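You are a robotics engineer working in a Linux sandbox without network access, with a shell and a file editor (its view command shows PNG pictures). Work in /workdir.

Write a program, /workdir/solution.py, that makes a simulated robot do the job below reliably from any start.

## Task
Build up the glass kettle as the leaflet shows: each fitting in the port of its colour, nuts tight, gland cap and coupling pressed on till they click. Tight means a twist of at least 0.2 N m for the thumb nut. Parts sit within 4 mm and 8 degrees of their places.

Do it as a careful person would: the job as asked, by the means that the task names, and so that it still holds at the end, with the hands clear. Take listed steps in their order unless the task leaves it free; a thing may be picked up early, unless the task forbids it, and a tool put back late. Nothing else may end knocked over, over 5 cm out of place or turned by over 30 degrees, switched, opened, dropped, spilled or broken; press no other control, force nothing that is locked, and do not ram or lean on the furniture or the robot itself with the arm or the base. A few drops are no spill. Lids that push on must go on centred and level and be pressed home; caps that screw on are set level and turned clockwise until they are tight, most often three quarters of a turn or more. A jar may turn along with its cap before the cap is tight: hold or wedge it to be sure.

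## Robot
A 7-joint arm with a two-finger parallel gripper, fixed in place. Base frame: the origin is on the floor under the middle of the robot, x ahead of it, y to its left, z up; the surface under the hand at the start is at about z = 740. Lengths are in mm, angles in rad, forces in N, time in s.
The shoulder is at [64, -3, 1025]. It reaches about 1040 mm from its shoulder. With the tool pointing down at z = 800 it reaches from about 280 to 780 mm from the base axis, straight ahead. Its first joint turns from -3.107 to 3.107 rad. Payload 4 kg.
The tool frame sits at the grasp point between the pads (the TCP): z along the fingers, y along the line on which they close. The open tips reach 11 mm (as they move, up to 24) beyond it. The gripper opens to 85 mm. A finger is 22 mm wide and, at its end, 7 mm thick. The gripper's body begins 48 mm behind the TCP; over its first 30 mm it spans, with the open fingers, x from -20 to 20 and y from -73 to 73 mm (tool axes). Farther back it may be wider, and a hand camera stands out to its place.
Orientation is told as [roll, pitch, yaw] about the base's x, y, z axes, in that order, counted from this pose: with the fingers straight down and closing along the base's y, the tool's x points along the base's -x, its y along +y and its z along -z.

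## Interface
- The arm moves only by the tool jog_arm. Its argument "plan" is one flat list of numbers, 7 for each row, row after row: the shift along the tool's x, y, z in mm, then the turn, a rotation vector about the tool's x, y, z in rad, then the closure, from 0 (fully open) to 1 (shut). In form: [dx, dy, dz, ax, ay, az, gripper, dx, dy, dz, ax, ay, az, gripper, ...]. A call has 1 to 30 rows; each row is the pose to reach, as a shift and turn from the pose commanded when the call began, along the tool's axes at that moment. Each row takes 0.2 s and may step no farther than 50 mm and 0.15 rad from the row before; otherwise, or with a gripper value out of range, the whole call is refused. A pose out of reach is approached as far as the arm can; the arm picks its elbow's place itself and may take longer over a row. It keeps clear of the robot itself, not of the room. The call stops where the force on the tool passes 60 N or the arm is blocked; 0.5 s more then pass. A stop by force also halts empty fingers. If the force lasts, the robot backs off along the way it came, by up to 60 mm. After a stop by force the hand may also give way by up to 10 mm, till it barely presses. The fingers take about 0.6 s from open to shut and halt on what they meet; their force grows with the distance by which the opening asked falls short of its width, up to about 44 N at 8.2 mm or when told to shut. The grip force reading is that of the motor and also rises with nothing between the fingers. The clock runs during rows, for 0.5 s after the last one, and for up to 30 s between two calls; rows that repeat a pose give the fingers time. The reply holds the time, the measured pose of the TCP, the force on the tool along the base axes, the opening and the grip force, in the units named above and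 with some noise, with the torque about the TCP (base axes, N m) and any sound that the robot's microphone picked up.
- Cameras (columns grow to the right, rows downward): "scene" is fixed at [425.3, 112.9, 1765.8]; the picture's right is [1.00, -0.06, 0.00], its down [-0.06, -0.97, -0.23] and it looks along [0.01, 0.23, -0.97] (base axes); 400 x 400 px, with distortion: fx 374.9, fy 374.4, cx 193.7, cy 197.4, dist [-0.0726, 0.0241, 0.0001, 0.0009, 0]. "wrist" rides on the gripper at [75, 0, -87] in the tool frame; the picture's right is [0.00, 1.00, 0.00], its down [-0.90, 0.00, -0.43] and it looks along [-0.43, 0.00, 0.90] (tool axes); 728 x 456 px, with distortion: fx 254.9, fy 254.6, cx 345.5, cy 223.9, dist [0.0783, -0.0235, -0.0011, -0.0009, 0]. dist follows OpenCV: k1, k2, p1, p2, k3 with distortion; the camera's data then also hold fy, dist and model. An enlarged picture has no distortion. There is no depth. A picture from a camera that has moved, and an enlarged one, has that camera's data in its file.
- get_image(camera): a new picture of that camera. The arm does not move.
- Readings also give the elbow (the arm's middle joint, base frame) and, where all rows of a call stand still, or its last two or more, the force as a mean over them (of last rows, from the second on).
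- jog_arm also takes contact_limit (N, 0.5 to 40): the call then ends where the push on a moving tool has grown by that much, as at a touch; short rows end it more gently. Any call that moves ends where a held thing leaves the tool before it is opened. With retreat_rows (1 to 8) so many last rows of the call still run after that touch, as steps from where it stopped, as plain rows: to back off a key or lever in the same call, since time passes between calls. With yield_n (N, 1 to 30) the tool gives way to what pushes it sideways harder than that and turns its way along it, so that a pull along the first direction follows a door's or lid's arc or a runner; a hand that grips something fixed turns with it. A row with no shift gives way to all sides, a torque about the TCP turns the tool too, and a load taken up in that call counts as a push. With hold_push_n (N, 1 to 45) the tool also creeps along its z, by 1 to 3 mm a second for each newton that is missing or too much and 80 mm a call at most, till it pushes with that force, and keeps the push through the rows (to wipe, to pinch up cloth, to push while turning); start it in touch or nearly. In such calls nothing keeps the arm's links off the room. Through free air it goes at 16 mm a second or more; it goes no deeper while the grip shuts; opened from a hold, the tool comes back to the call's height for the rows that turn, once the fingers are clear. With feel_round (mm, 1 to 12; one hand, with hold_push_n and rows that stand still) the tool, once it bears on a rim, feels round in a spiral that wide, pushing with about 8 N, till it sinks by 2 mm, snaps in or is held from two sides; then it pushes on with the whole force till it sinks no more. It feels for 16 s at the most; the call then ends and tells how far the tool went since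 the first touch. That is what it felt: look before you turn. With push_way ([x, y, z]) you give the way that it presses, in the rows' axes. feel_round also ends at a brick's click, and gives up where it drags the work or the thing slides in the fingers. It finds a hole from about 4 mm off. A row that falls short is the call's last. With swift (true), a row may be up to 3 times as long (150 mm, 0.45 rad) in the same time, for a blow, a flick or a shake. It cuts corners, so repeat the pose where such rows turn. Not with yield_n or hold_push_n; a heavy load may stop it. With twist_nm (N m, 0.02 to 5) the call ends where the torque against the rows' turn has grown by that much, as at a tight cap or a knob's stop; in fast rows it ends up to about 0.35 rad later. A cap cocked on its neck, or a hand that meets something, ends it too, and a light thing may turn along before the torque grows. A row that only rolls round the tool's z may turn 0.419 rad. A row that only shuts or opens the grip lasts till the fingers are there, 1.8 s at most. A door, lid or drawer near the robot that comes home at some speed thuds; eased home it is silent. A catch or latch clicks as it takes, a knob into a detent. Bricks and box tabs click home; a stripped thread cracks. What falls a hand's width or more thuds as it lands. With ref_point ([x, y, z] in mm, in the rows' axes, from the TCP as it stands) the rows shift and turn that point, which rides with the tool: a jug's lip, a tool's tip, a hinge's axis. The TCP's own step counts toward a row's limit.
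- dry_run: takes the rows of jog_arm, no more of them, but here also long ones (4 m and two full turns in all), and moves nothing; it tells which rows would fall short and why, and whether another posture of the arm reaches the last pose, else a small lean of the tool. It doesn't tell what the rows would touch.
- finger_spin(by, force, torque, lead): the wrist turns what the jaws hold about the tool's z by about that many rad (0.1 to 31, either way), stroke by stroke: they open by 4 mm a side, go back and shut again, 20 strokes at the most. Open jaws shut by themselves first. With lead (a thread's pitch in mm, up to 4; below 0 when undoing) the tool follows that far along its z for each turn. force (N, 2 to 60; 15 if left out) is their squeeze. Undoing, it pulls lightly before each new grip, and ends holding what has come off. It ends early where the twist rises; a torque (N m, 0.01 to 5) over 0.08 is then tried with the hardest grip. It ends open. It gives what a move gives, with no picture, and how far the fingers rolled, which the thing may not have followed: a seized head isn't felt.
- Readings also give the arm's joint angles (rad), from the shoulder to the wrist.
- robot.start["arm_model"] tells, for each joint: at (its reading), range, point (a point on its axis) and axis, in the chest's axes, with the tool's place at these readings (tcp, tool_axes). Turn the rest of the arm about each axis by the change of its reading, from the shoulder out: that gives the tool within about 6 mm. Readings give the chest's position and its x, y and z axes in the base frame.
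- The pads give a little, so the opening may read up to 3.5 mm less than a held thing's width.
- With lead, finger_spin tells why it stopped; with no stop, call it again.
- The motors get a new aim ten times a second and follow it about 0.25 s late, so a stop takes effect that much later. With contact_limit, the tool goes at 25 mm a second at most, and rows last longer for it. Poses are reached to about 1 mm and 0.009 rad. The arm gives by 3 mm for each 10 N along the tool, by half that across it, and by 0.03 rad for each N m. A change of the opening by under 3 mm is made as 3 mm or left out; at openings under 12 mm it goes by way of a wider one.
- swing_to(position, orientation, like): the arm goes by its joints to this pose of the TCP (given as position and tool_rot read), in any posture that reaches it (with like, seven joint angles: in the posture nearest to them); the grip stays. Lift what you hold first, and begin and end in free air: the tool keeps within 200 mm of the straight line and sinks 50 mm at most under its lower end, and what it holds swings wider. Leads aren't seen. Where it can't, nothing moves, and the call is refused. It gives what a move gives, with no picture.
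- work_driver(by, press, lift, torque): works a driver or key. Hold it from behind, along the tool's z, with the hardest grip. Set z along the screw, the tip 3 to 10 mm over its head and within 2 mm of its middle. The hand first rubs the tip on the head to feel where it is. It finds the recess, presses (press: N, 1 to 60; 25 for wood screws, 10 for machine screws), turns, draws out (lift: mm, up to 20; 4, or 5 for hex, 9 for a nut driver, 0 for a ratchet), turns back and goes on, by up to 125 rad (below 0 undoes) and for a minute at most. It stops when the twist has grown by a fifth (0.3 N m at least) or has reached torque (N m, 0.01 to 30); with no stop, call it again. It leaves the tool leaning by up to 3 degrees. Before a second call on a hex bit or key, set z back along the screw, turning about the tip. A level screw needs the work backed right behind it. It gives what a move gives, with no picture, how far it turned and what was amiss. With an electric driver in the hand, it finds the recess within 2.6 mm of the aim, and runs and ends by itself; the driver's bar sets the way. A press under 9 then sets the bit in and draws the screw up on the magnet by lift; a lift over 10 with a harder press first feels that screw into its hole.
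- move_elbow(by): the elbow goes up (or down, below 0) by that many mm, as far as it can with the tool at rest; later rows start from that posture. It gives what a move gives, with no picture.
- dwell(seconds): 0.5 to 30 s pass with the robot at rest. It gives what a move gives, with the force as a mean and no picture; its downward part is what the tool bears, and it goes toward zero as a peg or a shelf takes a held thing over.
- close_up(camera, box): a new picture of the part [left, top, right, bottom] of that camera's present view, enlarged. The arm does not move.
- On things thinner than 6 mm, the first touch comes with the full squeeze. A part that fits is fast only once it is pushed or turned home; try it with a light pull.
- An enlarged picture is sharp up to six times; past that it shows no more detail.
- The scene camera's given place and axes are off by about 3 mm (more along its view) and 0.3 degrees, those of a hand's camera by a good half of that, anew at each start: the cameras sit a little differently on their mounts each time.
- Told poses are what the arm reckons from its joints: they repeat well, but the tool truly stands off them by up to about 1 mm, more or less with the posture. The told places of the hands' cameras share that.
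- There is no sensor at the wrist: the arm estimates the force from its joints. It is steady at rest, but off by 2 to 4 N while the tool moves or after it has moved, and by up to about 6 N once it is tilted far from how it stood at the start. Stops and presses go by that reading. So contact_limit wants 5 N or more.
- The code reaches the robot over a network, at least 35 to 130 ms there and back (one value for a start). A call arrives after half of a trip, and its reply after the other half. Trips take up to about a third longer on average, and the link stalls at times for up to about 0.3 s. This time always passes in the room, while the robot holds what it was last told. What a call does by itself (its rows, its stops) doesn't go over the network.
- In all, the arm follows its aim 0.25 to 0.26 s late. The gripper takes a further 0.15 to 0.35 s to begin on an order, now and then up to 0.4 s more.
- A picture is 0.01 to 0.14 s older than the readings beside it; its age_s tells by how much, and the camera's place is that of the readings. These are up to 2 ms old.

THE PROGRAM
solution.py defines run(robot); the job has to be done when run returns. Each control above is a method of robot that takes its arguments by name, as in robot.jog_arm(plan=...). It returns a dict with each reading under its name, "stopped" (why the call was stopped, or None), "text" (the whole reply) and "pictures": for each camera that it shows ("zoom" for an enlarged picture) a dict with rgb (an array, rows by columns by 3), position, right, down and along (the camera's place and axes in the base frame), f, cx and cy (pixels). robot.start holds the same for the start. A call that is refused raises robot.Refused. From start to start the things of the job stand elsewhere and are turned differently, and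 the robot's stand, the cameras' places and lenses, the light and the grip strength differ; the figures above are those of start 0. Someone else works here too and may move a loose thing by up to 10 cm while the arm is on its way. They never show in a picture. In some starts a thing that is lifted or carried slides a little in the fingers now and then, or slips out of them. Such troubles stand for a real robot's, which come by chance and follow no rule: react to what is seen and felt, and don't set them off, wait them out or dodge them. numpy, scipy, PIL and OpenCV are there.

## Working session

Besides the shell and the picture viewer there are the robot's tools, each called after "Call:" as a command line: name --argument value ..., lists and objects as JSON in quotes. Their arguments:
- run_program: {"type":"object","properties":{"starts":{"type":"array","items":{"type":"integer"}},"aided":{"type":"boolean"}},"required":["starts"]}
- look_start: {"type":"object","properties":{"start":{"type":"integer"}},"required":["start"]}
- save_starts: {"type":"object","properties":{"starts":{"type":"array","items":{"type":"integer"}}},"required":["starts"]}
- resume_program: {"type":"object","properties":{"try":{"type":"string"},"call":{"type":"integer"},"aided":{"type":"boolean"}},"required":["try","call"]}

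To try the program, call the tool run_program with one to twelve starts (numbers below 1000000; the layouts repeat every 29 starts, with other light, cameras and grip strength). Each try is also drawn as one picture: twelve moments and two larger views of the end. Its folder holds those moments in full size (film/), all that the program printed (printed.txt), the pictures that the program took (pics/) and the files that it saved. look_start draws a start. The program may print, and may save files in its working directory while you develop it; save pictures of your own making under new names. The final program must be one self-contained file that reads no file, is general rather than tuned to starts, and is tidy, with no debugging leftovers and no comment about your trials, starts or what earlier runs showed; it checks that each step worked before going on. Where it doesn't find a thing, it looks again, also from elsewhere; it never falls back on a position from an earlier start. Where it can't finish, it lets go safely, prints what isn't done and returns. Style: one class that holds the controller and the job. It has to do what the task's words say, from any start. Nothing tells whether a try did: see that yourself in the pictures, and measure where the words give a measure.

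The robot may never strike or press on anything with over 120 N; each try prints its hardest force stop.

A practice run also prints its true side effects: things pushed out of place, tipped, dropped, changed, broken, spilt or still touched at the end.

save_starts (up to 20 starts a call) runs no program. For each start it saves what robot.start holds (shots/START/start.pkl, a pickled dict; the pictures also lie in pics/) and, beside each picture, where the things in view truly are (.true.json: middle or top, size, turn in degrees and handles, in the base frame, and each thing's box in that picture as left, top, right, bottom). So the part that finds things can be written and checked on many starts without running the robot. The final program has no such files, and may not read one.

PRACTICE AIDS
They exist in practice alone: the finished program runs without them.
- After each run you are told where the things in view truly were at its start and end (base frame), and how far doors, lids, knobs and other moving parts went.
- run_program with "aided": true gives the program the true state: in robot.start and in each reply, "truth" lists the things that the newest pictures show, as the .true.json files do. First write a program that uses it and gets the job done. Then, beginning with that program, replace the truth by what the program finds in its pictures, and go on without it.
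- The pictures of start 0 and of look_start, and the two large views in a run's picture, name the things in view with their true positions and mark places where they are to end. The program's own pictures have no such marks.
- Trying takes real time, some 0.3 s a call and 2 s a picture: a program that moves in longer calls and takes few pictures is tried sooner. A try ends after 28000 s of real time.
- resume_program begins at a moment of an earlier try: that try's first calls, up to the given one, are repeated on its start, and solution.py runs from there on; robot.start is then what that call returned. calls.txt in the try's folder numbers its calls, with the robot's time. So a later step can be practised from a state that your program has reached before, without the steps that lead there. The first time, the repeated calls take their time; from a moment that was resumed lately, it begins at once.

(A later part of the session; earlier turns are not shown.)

View /workdir/pics/m.png

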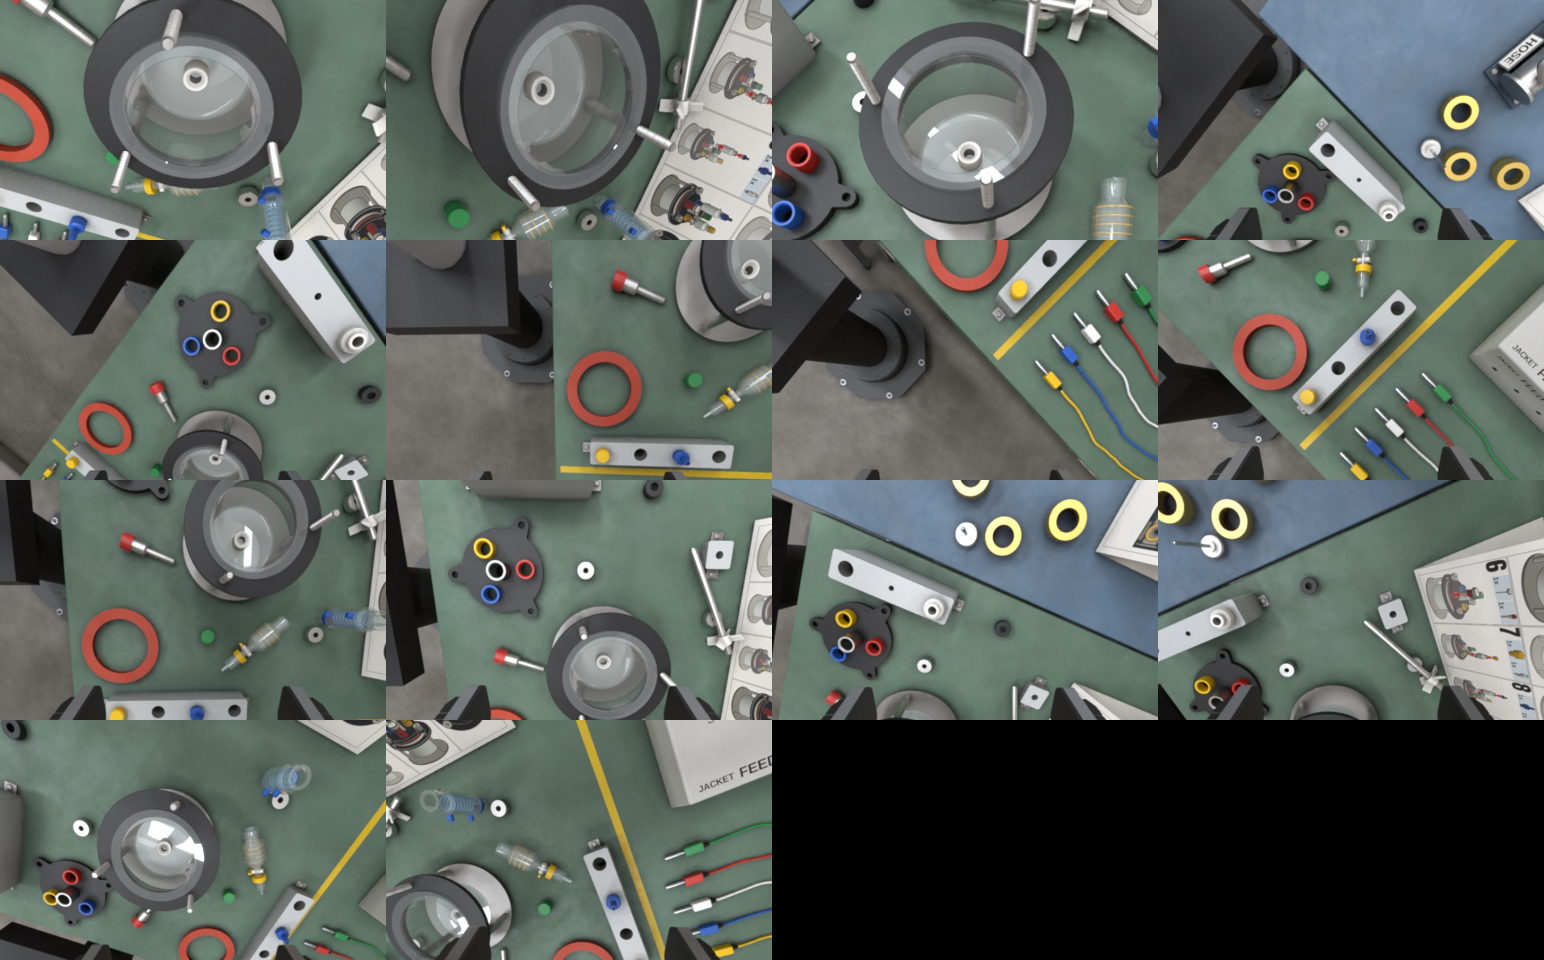

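```bash
cd /workdir && ls -la && ls dev runs
```

```text
total 80
drwxr-xr-x  7 agent agent  4096 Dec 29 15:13 .
drwxr-xr-x 22 root  root   4096 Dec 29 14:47 ..
drwxr-xr-x  2 agent agent  4096 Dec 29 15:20 dev
-rw-r--r--  1 agent agent   540 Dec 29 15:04 mont.py
drwxr-xr-x  2 agent agent  4096 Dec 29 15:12 pics
drwxr-xr-x  9 agent agent  4096 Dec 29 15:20 runs
drwxr-xr-x 31 agent agent  4096 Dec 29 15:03 shots
-rw-r--r--  1 agent agent 36152 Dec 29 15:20 solution.py
drwxr-xr-x  3 agent agent  4096 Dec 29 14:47 start0
-rw-r--r--  1 agent agent   670 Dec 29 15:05 truth.py
-rw-r--r--  1 agent agent   862 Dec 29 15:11 zm.py
dev:
a_geom.py
b_models.py
base0.py
c_vision.py
dbg.py
devhooks.py
f_arm.py
meas.py

runs:
003_start0
004_start0
005_start0
006_start0
007_start0
007_start1
007_start2
```

```bash
cd /workdir && cat dev/a_geom.py dev/b_models.py dev/c_vision.py
```

```text
"""Builds up the glass kettle in the order of its leaflet.

Every part is described as one or more solids of revolution. The hand camera finds the parts by
their colours and measures them by fitting their edges, on the bench, in the fingers and in place.
Lengths are in mm, angles in rad; a pose is a pair (origin, axes) in the base frame.
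"""
import itertools
from functools import lru_cache

import cv2
import numpy as np
from scipy import ndimage
from scipy.spatial.transform import Rotation

UP = np.array([0.0, 0.0, 1.0])
TOOL_DOWN = np.diag([-1.0, 1.0, -1.0])
TABLE_Z = 740.0
CAMERA_AT = np.array([75.0, 0.0, -87.5])
CAMERA_LEAN = 0.4454
OPEN = 85.0


# ---------------------------------------------------------------- geometry

def unit(v):
    v = np.asarray(v, float)
    return v / np.maximum(np.linalg.norm(v, axis=-1, keepdims=True), 1e-12)


def turn(vector):
    """Rotation matrices for rotation vectors."""
    return Rotation.from_rotvec(np.array(vector, float)).as_matrix()


def turn_of(matrix):
    """Rotation vectors for rotation matrices."""
    return Rotation.from_matrix(matrix).as_rotvec()


def heading(angle):
    return np.stack([np.cos(angle), np.sin(angle), np.zeros_like(angle)], -1)


def azimuth(v):
    return np.arctan2(v[1], v[0])


def wrap(angle):
    return (angle + np.pi) % (2 * np.pi) - np.pi


def angle_between(a, b):
    return np.arccos(np.clip(unit(a) @ unit(b), -1, 1))


def frame(z, x=(0.8, 0.6, 0.01)):
    """Axes with the given z, and x as near to the given one as can be."""
    z = unit(z)
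    y = unit(np.cross(z, x))
    return np.stack([np.cross(y, z), y, z], -1)


def tool_down(yaw, lean=0.0):
    """Tool axes with the fingers down; the camera is on the side opposite to yaw."""
    return turn(UP * yaw) @ TOOL_DOWN @ turn([0, lean, 0])


def compose(a, b):
    return a[0] + a[1] @ b[0], a[1] @ b[1]


def inverse(a):
    return -a[1].T @ a[0], a[1].T


def placed(pose, points):
    return pose[0] + np.asarray(points, float) @ pose[1].T


def sphere(count):
    """Evenly spread directions."""
    k = np.arange(count) + 0.5
    z = 1 - 2 * k / count
    return heading(k * np.pi * (3 - 5 ** 0.5)) * np.sqrt(1 - z * z)[:, None] + z[:, None] * UP


# ---------------------------------------------------------------- the parts and the hand

RED, YELLOW, BLUE, GREEN, BLACK, HOLE, WHITE, STEEL, MIRROR, GLASS, COIL, BLADES, AIR = range(13)

STUD_CIRCLE, STUD_TOP = 70.0, 140.0
STUDS = STUD_CIRCLE * heading(np.radians([90.0, 210.0, 330.0]))
PORTS = dict(zip((RED, YELLOW, BLUE), 37.0 * heading(np.radians([270.0, 30.0, 150.0]))))


def solid(*outline, at=(0.0, 0.0)):
    """Faces (x, y, r0, h0, r1, h1, material) of a solid of revolution.

    The outline lists radius and height, and the material wherever it changes.
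    """
    faces, material = [], None
    for a, b in zip(outline, outline[1:]):
        material = a[2] if len(a) > 2 else material
        faces.append((at[0], at[1], a[0], a[1], b[0], b[1] + 0.01 * (a[1] == b[1]), material))
    return faces


SHAPES = {name: np.array(faces, float) for name, faces in {
    "kettle": solid((61, 87, BLACK), (83, 87), (83, 95), (61, 95, GLASS), (61, 105), (48, 105), (48, 87))
    + solid((11.5, 10, WHITE), (11.5, 25), (9, 25), (5.6, 20), (5.6, 10))
    + sum((solid((4, 95, STEEL), (4, 139), (3.2, 140, WHITE), (0, 140), at=p) for p in STUDS), []),
    "ring": solid((42, 0, RED), (60, 0), (60, 12), (42, 12), (42, 0)),
    "stirrer": solid((0, 0, STEEL), (3, 0), (5, 2), (5, 18, WHITE), (9, 18, BLADES), (9, 19), (25, 19),
                     (25, 35), (9, 35), (9, 36, WHITE), (5, 36, STEEL), (5, 178), (3, 180), (0, 180)),
    "plate": solid((0, 0, BLACK), (60, 0), (60, 12), (13, 12, MIRROR), (13, 44, WHITE), (10.6, 44, STEEL),
                   (9.4, 42, HOLE), (9.4, 0))
    + sum((solid((4.6, 0, BLACK), (11, 0), (11, 12), (4.6, 12, HOLE), (4.6, 0), (0, 0), at=p)
           for p in STUDS), [])
    + sum((solid((13, 12, colour), (13, 28), (10.6, 28), (9.4, 26), (9.4, 12.1, HOLE), (0, 12.1), at=p)
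           for colour, p in PORTS.items()), []),
    "nut": solid((4.3, 0, WHITE), (8, 0, MIRROR), (8, 4, WHITE), (12.3, 4, MIRROR), (13, 5), (13, 16),
                 (12.3, 17, WHITE), (4.3, 17, HOLE), (4.3, 0)),
    "gland": solid((5.5, 0, WHITE), (7.5, 0), (9, 2), (9, 20), (13, 20), (13, 36), (8.7, 36), (8.7, 44.5),
                   (7.5, 46), (5.5, 46, HOLE), (5.5, 0)),
    "cap": solid((9, 0, BLACK), (13, 0), (13, 13), (12, 14), (5.5, 14, HOLE), (5.5, 10), (9, 10), (9, 0)),
    "coupling": solid((5.2, 15, HOLE), (5.2, 0, GREEN), (11, 0), (11, 21), (10, 22), (0, 22)),
    "pocket": solid((0, 0, STEEL), (3, 0), (5, 2), (5, 46), (7, 46), (9, 49), (9, 68, RED), (12, 68),
                    (12, 84), (4.5, 84), (3, 82, HOLE), (3, 70), (0, 70)),
    "thermometer": solid((0, 0, STEEL), (0.7, 0), (2.5, 4), (2.5, 72), (8, 72), (8, 78), (16, 78), (17, 79),
                         (17, 89), (16, 90, WHITE), (0, 90)),
    "funnel": solid((0, 0, GLASS), (2.5, 0), (4, 12), (7, 12), (9, 15), (9, 34, YELLOW), (12, 34), (12, 44),
                    (6, 44, GLASS), (6, 60), (17, 72), (17, 104), (12, 111), (12, 129), (8.3, 129), (8.3, 111))
    + sum((solid((17.1, h - 0.5, YELLOW), (17.1, h + 0.5)) for h in (78, 86, 94, 102)), []),
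    "stopper": solid((0, 0, YELLOW), (6.5, 0), (8, 2), (8, 16), (11, 16), (11, 28), (9, 30), (0, 30)),
    "condenser": solid((6, 0, GLASS), (7, 0), (9, 3), (9, 20, BLUE), (12, 20), (12, 30), (8, 30, GLASS),
                       (16, 36, COIL), (16, 101, GLASS), (12, 107), (12, 126), (8.3, 126), (8.3, 107)),
    "nozzle": solid((2.5, 0, BLUE), (6.5, 0), (8, 2), (8, 16), (11, 16), (11, 26), (9, 28), (4.5, 28),
                    (4.5, 46), (3, 49), (2.3, 49, HOLE), (2.3, 0)),
}.items()}


def length_of(shape):
    return round(SHAPES[shape][:, [3, 5]].max(), 1)


def finger_reach(width):
    """How far the finger tips stand beyond the TCP at an opening."""
    return np.sqrt(57.5 ** 2 - (width / 2 - 5.7) ** 2) - 33.0


def hand_boxes(width):
    """The fingers, palm and camera as boxes (low corner, high corner) in the tool frame."""
    w, tip = width / 2, finger_reach(width)
    boxes = [((-38, -38, -125), (38, 38, -62)), ((-20, -73, -85), (20, 73, -48))]
    for half, inner, outer, near, far in ((11, 0, 8, 0, 22), (11, 0, 16, 22, 38), (13.5, 0, 25, 38, 47),
                                          (19.5, 0, 32, 47, 75)):
        boxes.append(((-half, w + inner, tip - far), (half, w + outer, tip - near)))
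        boxes.append(((-half, -w - outer, tip - far), (half, -w - inner, tip - near)))
    return np.array(boxes, float)


# ---------------------------------------------------------------- pictures

#                     red  yellow  blue  green  black  hole  white
TYPICAL = np.array([(200, 62, 60), (235, 190, 60), (55, 90, 175), (55, 135, 75), (55, 55, 56), (15, 15, 15),
                    (200, 200, 198), (0, 0, 0), (0, 0, 0), (0, 0, 0), (0, 0, 0), (0, 0, 0), (100, 120, 108)], float)
OPPONENT = np.array([(1 / 3, 1 / 3, 1 / 3), (1.5, -1.5, 0), (0, -1.5, 1.5)])
MAT_TINT = np.array([-0.19, 0.0, -0.11])
RED_MAP, YELLOW_MAP, BLUE_MAP, GREEN_MAP, DARK_MAP, LIGHT_MAP, MAT_MAP, BLUE_MAT_MAP = range(8)


def balance_of(pictures):
    """Gains that bring the green mat in these pictures to a standard colour and brightness."""
    logs = np.vstack([np.log(cv2.blur(p["rgb"].astype(np.float32), (5, 5))[::3, ::3] + 1).reshape(-1, 3)
                      for p in pictures])
    tint = logs[:, [0, 2]] - logs[:, [1]]
    greenish = (tint[:, 0] < -0.06) & (tint[:, 1] < 0.03) & (tint.sum(1) < -0.14) & (tint.sum(1) > -0.55)
    if greenish.sum() < 100:
        return np.ones(3)
    centre = np.median(tint[greenish], 0)
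    for _ in range(3):
        mat = np.linalg.norm(tint - centre, axis=1) < 0.07
        centre = np.median(tint[mat], 0)
    return np.exp(MAT_TINT - [centre[0], 0, centre[1]]) * 120 / np.exp(np.median(logs[mat, 1]))


def make_view(picture, gains, mount=None, width=None):
    """A picture with its camera's pose; for the hand camera, corrected by how it sits on its mount."""
    rgb = picture["rgb"]
    if "dist" in picture:
        lens = np.array([(picture["f"], 0, picture["cx"]), (0, picture["fy"], picture["cy"]), (0, 0, 1)])
        plain = np.array([(picture["f"], 0, picture["cx"]), (0, picture["f"], picture["cy"]), (0, 0, 1)])
        rgb = cv2.undistort(rgb, lens, np.array(picture["dist"], float), None, plain)
    axes = frame(picture["along"], picture["right"])
    view = {"rgb": rgb.astype(np.float32) * np.float32(gains), "f": picture["f"], "width": width,
            "centre": np.array([picture["cx"], picture["cy"]]),
            "eye": np.array(picture["position"], float), "axes": axes}
    if mount is not None:
        tool_axes = axes @ camera_axes().T
        view["tool"] = (view["eye"] - tool_axes @ CAMERA_AT, tool_axes)
        remount(view, mount)
    return view


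def camera_axes():
    return frame([-np.sin(CAMERA_LEAN), 0, np.cos(CAMERA_LEAN)], [0, 1, 0])


def remount(view, mount):
    view["eye"], view["axes"] = compose(view["tool"], (CAMERA_AT + mount[:3], turn(mount[3:]) @ camera_axes()))


def project(view, points):
    """Pixels and depths of points."""
    local = (points - view["eye"]) @ view["axes"]
    depth = np.maximum(local[..., 2], 1.0)
    return view["f"] * local[..., :2] / depth[..., None] + view["centre"], depth


def rays_of(view, pixels):
    slopes = (np.asarray(pixels, float) - view["centre"]) / view["f"]
    return unit(np.concatenate([slopes, np.ones(slopes.shape[:-1] + (1,))], -1) @ view["axes"].T)


def in_picture(view, pixels, margin=0):
    height, width = view["rgb"].shape[:2]
    return ((pixels >= margin) & (pixels <= np.array([width, height]) - 1 - margin)).all(-1)


def rectify(view, image, corner, cell, size, z, outside=0):
    """The image as it falls on the level plane at height z, as a grid with rows along y."""
    lens = np.array([(view["f"], 0, view["centre"][0]), (0, view["f"], view["centre"][1]), (0, 0, 1)])
    plane = np.array([(cell, 0, corner[0]), (0, cell, corner[1]), (0, 0, z)], float)
    plane[:, 2] -= view["eye"]
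    to_camera = view["axes"].T @ plane
    grid = cv2.warpPerspective(image, lens @ to_camera, size, flags=cv2.INTER_LINEAR | cv2.WARP_INVERSE_MAP,
                               borderValue=outside)
    ahead = to_camera[2, 0] * np.arange(size[0]) + to_camera[2, 1] * np.arange(size[1])[:, None] > -to_camera[2, 2]
    grid[~ahead] = outside
    return grid


def behind_hand(view, points):
    """Which points the hand hides from its own camera."""
    if "tool" not in view:
        return np.zeros(len(points), bool)
    to_tool = inverse(view["tool"])
    eye = placed(to_tool, view["eye"])
    ways = placed(to_tool, points) - eye + 1e-9
    spans = (hand_boxes(view["width"] + 2)[None] - eye) / ways[:, None, None]
    enter, leave = spans.min(2).max(-1), spans.max(2).min(-1)
    return ((enter < leave) & (enter < 1) & (leave > 0)).any(1)


def open_part(view):
    """Mask of the pixels that show the room and not the hand."""
    if "open" not in view:
        mask = (view["rgb"].max(-1) > 0).astype(np.uint8)
        if "tool" in view:
            for box in hand_boxes(view["width"]):
                corners = np.array(list(itertools.product(*(box + [[-2], [2]]).T)))
                pixels = project(view, placed(view["tool"], corners))[0]
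                cv2.fillConvexPoly(mask, cv2.convexHull(np.clip(pixels, -2e4, 2e4).astype(np.int32)), 0)
        view["open"] = mask.astype(np.float32)
    return view["open"]


def colour_maps(view):
    """How far each pixel is red, yellow, blue, green, dark, light, green mat or blue mat."""
    if "maps" not in view:
        def above(value, level, softness):
            return np.clip(0.5 + (value - level) / softness, 0, 1)

        logs = np.log(cv2.GaussianBlur(view["rgb"], (0, 0), 0.8) + 3)
        u, v = logs[..., 0] - logs[..., 1], logs[..., 2] - logs[..., 1]
        light = logs.max(-1) - np.log(123, dtype=np.float32)
        red = above(u, 0.42, 0.2) * above(v, -0.5, 0.2)
        yellow = above(-v, 0.4, 0.2) * above(u, -0.1, 0.1) * (1 - red)
        blue = above(v, 0.33, 0.14)
        green = above(-u, 0.43, 0.15) * above(-v, 0.2, 0.1)
        rest = np.clip(1 - red - yellow - blue - green, 0, 1)
        lit = above(light, -0.95, 0.3)
        mat = rest * lit * above(-u - 0.6 * v, 0.14, 0.08) * above(-u, 0.08, 0.05) * above(-v, 0.0, 0.06)
        blue_mat = (rest - mat) * lit * above(v - u, 0.2, 0.1)
        grey = rest - mat - blue_mat
        pale = above(light, -0.1, 0.3)
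        maps = np.stack([red, yellow, blue, green, grey * (1 - pale), grey * pale, mat, blue_mat], -1)
        view["maps"] = (maps * open_part(view)[..., None]).astype(np.float16)
    return view["maps"]


def cast(faces, eye, rays):
    """Distance to and material of what rays from an eye meet first, all in a shape's own frame."""
    x, y, r0, h0, r1, h1, material = faces.T
    slope = (r1 - r0) / (h1 - h0)
    ex, ey, radius = eye[0] - x, eye[1] - y, r0 + slope * (eye[2] - h0)
    dx, dy, dz = rays.T[:, :, None]
    a = dx * dx + dy * dy - (slope * dz) ** 2 + 1e-12
    b = ex * dx + ey * dy - radius * slope * dz
    square = b * b - a * (ex * ex + ey * ey - radius * radius)
    root = np.sqrt(np.maximum(square, 0))
    nearest = np.full(square.shape, np.inf)
    for t in ((-b - root) / a, (-b + root) / a):
        share = (eye[2] + t * dz - h0) / (h1 - h0)
        nearest = np.where((square > 0) & (t > 0) & (share >= 0) & (share <= 1), np.minimum(nearest, t), nearest)
    distance = nearest.min(1)
    return distance, np.where(np.isfinite(distance), material[nearest.argmin(1)], AIR).astype(int)


def outline_of(faces, eye, spacing):
    """Points and directions along all rims and flanks of a shape, and which of them are flanks."""
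    points, ways, flank = [], [], []
    rims = np.unique(np.vstack([faces[:, :4], faces[:, [0, 1, 4, 5]]]).round(1), axis=0)
    for x, y, r, h in rims[rims[:, 2] > 1]:
        count = int(np.clip(2 * np.pi * r / spacing, 12, 140))
        out = heading(np.arange(count) * 2 * np.pi / count)
        points.append([x, y, h] + r * out)
        ways.append(np.cross(UP, out))
        flank += [False] * count
    for x, y, r0, h0, r1, h1, _ in faces[np.abs(faces[:, 5] - faces[:, 3]) > 2.5]:
        count = int(np.clip(abs(h1 - h0) / spacing, 1, 40))
        slope = (r1 - r0) / (h1 - h0)
        h = h0 + (h1 - h0) * (np.arange(count) + 0.5) / count
        r = r0 + slope * (h - h0)
        cosine = (r[0] + slope * (eye[2] - h[0])) / max(np.hypot(eye[0] - x, eye[1] - y), 1e-6)
        for side in (-1, 1) if abs(cosine) < 1 else ():
            out = heading(azimuth(eye[:2] - [x, y]) + side * np.arccos(cosine))
            points.append([x, y, 0] + r[:, None] * out + h[:, None] * UP)
            ways.append(np.tile(unit(slope * out + UP), (count, 1)))
            flank += [True] * count
    return np.vstack(points), np.vstack(ways), np.array(flank)


def edges_of(shape, pose, view, others=()):
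    """The edges of a shape that a view should show, each with the change of colour across it."""
    faces = SHAPES[shape]
    eye = placed(inverse(pose), view["eye"])
    points, ways, flank = outline_of(faces, eye, max(1.5, 4 * np.linalg.norm(eye) / view["f"]))
    keep = in_picture(view, project(view, placed(pose, points))[0], 3) & ~behind_hand(view, placed(pose, points))
    points, ways, flank = points[keep], ways[keep], flank[keep]
    across = unit(np.cross(ways, points - eye))
    (near_a, a), (near_b, b) = (cast(faces, eye, unit(points + side * across - eye)) for side in (0.3, -0.3))
    distance = np.linalg.norm(points - eye, axis=1)
    keep = (np.maximum(near_a, near_b) > distance - 1.0) & (np.minimum(near_a, near_b) < distance + 4.0)
    keep &= (a != BLADES) & (b != BLADES) & ~((a == b) & (flank | np.isin(a, (GLASS, COIL, HOLE, MIRROR, BLACK))))
    keep &= ~(np.isin(a, (GLASS, COIL)) & np.isin(b, (GLASS, COIL)))
    for other, other_pose in others:
        to_other = inverse(other_pose)
        origin = placed(to_other, view["eye"])
        keep &= cast(SHAPES[other], origin, unit(placed(to_other, placed(pose, points)) - origin))[0] > distance - 0.5
    points, across, flank, a, b = points[keep], across[keep], flank[keep], a[keep], b[keep]
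    coloured = (a <= GREEN) | (b <= GREEN)
    vague = (a > WHITE) & (a < AIR), (b > WHITE) & (b < AIR)
    change = (TYPICAL[np.where(vague[0], AIR, a)] - TYPICAL[np.where(vague[1], AIR, b)]) @ OPPONENT.T
    change[coloured & (a != HOLE) & (b != HOLE), 0] = 0
    unsigned = (a == b) | ((vague[0] | vague[1]) & (np.minimum(a, b) > WHITE))
    change[unsigned] = 0
    shiny = (np.isin(a, (STEEL, MIRROR)) | np.isin(b, (STEEL, MIRROR))) & (np.maximum(a, b) == AIR)
    weight = np.where(shiny & flank, 0.15, np.where(unsigned, 0.4, 1.0))
    return {"points": points, "across": across, "change": unit(change), "unsigned": unsigned, "weight": weight}


def edge_pixels(edges, pose, view):
    """Where the edges lie in the picture, the directions across them, and their size of a pixel."""
    pixels, depth = project(view, placed(pose, edges["points"]))
    normals = unit(project(view, placed(pose, edges["points"] + edges["across"]))[0] - pixels)
    return pixels, normals, depth / view["f"]


def edge_strength(edges, view, pixels, normals, steps):
    """Contrast of the expected kind at so many pixels across each edge."""
    if "opponent" not in view:
        view["opponent"] = cv2.GaussianBlur(view["rgb"] @ np.float32(OPPONENT.T), (0, 0), 0.8)
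    along = normals[:, ::-1] * [1, -1]

    def sample(shift):
        at = pixels[:, None] + (steps + shift)[None, :, None] * normals[:, None]
        return sum(cv2.remap(view["opponent"], np.float32(at + k * along[:, None]), None, cv2.INTER_LINEAR,
                             borderMode=cv2.BORDER_REPLICATE) for k in (-1.5, 0, 1.5)) / 3

    a, b = sample(1.2), sample(-1.2)
    signed = np.maximum(np.einsum("nkc,nc->nk", a - b, edges["change"]), 0)
    contrast = np.where(edges["unsigned"][:, None], np.linalg.norm(a - b, axis=-1), signed)
    return contrast, (a[..., 0] + b[..., 0]) / 2 + 25


def nearest_edges(edges, pose, view, reach):
    """For each edge: how far off (mm) the likeliest edge within reach lies, and how distinct it is."""
    pixels, normals, scale = edge_pixels(edges, pose, view)
    span = max(reach / np.median(scale), 2.0)
    stride = max(0.5, span / 30)
    steps = np.arange(-np.ceil(span / stride) - 1, np.ceil(span / stride) + 2) * stride
    contrast, brightness = edge_strength(edges, view, pixels, normals, steps)
    left, mid, right = contrast[:, :-2], contrast[:, 1:-1], contrast[:, 2:]
    relative = mid / brightness[:, 1:-1]
    merit = ((mid >= left) & (mid > right)) * relative ** 2 / (relative ** 2 + 0.09 ** 2)
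    best = (merit * np.exp(-(steps[1:-1] / span) ** 2)).argmax(1)
    rows = np.arange(len(best))
    left, mid, right = left[rows, best], mid[rows, best], right[rows, best]
    offset = steps[1:-1][best] + stride * np.clip((right - left) / (2 * (2 * mid - left - right) + 1e-6), -0.5, 0.5)
    return offset * scale, merit[rows, best], scale


def best_shift(all_edges, pose, views, shifts):
    """The shift of a pose that lays its edges on the most contrast."""
    total = np.zeros(len(shifts))
    for edges, view in zip(all_edges, views):
        pixels, normals, scale = edge_pixels(edges, pose, view)
        offsets = (edges["across"] @ pose[1].T @ shifts.T) / scale[:, None]
        span = int(np.abs(offsets).max()) + 1
        contrast, brightness = edge_strength(edges, view, pixels, normals, np.arange(-span, span + 1.0))
        relative = contrast / brightness
        merit = ndimage.gaussian_filter1d(relative / (relative + 0.15), max(0.7, 0.4 / np.median(scale)), axis=1)
        total += edges["weight"] @ np.take_along_axis(merit, np.round(offsets).astype(int) + span, 1)
    return shifts[total.argmax()]


def fit(shape, pose, views, spread, search=0.0, reach=2.0, others=(), mount=None, about=None, axes=np.eye(3)):
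    """Fits a pose to the edges in some views.

    spread tells how far the pose may be off (three shifts, three turns, along axes and about a point).
    With mount, the hand camera's place on its mount is fitted too, in place.
    Returns the pose and the share of its edges that the views bear out.
    """
    middle = UP * length_of(shape) / 2 if about is None else about
    start = (placed(pose, middle), pose[1])
    basis = np.kron(np.eye(2), axes)
    count = 6 if mount is None else 12
    belief = np.diag(1 / np.array([1.0] * 6 + [2.0] * 3 + [0.004] * 3) ** 2)[:count, :count]
    belief[:6, :6] = basis @ np.diag(1 / np.array(spread, float) ** 2) @ basis.T

    def visible():
        pairs = [(edges_of(shape, pose, view, others), view) for view in views]
        return [pair for pair in pairs if len(pair[0]["points"]) > 10]

    pairs = visible()
    if pairs and search:
        grids = [np.linspace(-1, 1, 2 * int(min(search, 2 * s) / max(0.6, search / 9)) + 1) for s in spread[:3]]
        grids = [g * min(search, 2 * s) * (len(g) > 1) for g, s in zip(grids, spread[:3])]
        shifts = np.array(list(itertools.product(*grids))) @ axes.T
        pose = (pose[0] + best_shift([e for e, _ in pairs], pose, [v for _, v in pairs], shifts), pose[1])
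    support = 0.0
    for step, within in enumerate(np.geomspace(reach, 0.7, 9)):
        pairs = visible() if step % 3 == 0 else pairs
        if not pairs:
            return pose, 0.0
        centre = placed(pose, middle)
        state = np.r_[centre - start[0], turn_of(pose[1] @ start[1].T), () if mount is None else mount]
        normal, gradient, borne, due = belief.copy(), -belief @ state, 0.0, 0.0
        for edges, view in pairs:
            offset, merit, scale = nearest_edges(edges, pose, view, within)
            points, across = placed(pose, edges["points"]), edges["across"] @ pose[1].T
            rows = [across, np.cross(points - centre, across)]
            if mount is not None:
                rows += [-across @ view["tool"][1], -np.cross(points - view["eye"], across) @ view["tool"][1]]
            rows = np.hstack(rows)
            noise = 0.35 * within + 0.3 * scale
            weight = edges["weight"] * merit / (1 + (offset / noise) ** 2) / noise ** 2
            normal += rows.T @ (rows * weight[:, None])
            gradient += rows.T @ (offset * weight)
            borne += edges["weight"] @ (merit * (np.abs(offset) < 0.45 + 0.7 * scale))
            due += edges["weight"].sum()
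        change = np.linalg.solve(normal, gradient)
        rotation = turn(change[3:6]) @ pose[1]
        pose, support = (centre + change[:3] - rotation @ middle, rotation), borne / due
        if mount is not None:
            mount += change[6:]
            for view in views:
                remount(view, mount)
    return pose, support


def find_flange(views, corner=(-300.0, -900.0), cell=4.0, size=(350, 450)):
    """Likely places of the kettle's dark flange, the best first."""
    offsets = np.arange(-27, 28) * cell
    radius = np.hypot(offsets, offsets[:, None])
    band, inside, around = (radius > 65) & (radius < 79), radius < 55, (radius > 88) & (radius < 108)
    total = np.zeros(size[::-1], np.float32)
    for view in views:
        maps = np.float32(colour_maps(view))
        dark, light, seen = (rectify(view, image, corner, cell, size, TABLE_Z + 95)
                             for image in (maps[..., DARK_MAP], maps[..., LIGHT_MAP], open_part(view)))

        def mean(image, mask):
            return cv2.filter2D(image, -1, np.float32(mask / mask.sum()))

        mat = rectify(view, maps[..., MAT_MAP], corner, cell, size, TABLE_Z + 95)
        total += (np.maximum(mean(dark, band) - mean(dark, inside | around), 0) * mean(mat, around)
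                  * (0.3 + mean(light, inside)) * mean(seen, band))
    rows, columns = np.nonzero((total == ndimage.maximum_filter(total, 25)) & (total > 0.02))
    order = np.argsort(-total[rows, columns])
    return [np.array([corner[0] + cell * columns[k], corner[1] + cell * rows[k], TABLE_Z]) for k in order]
```

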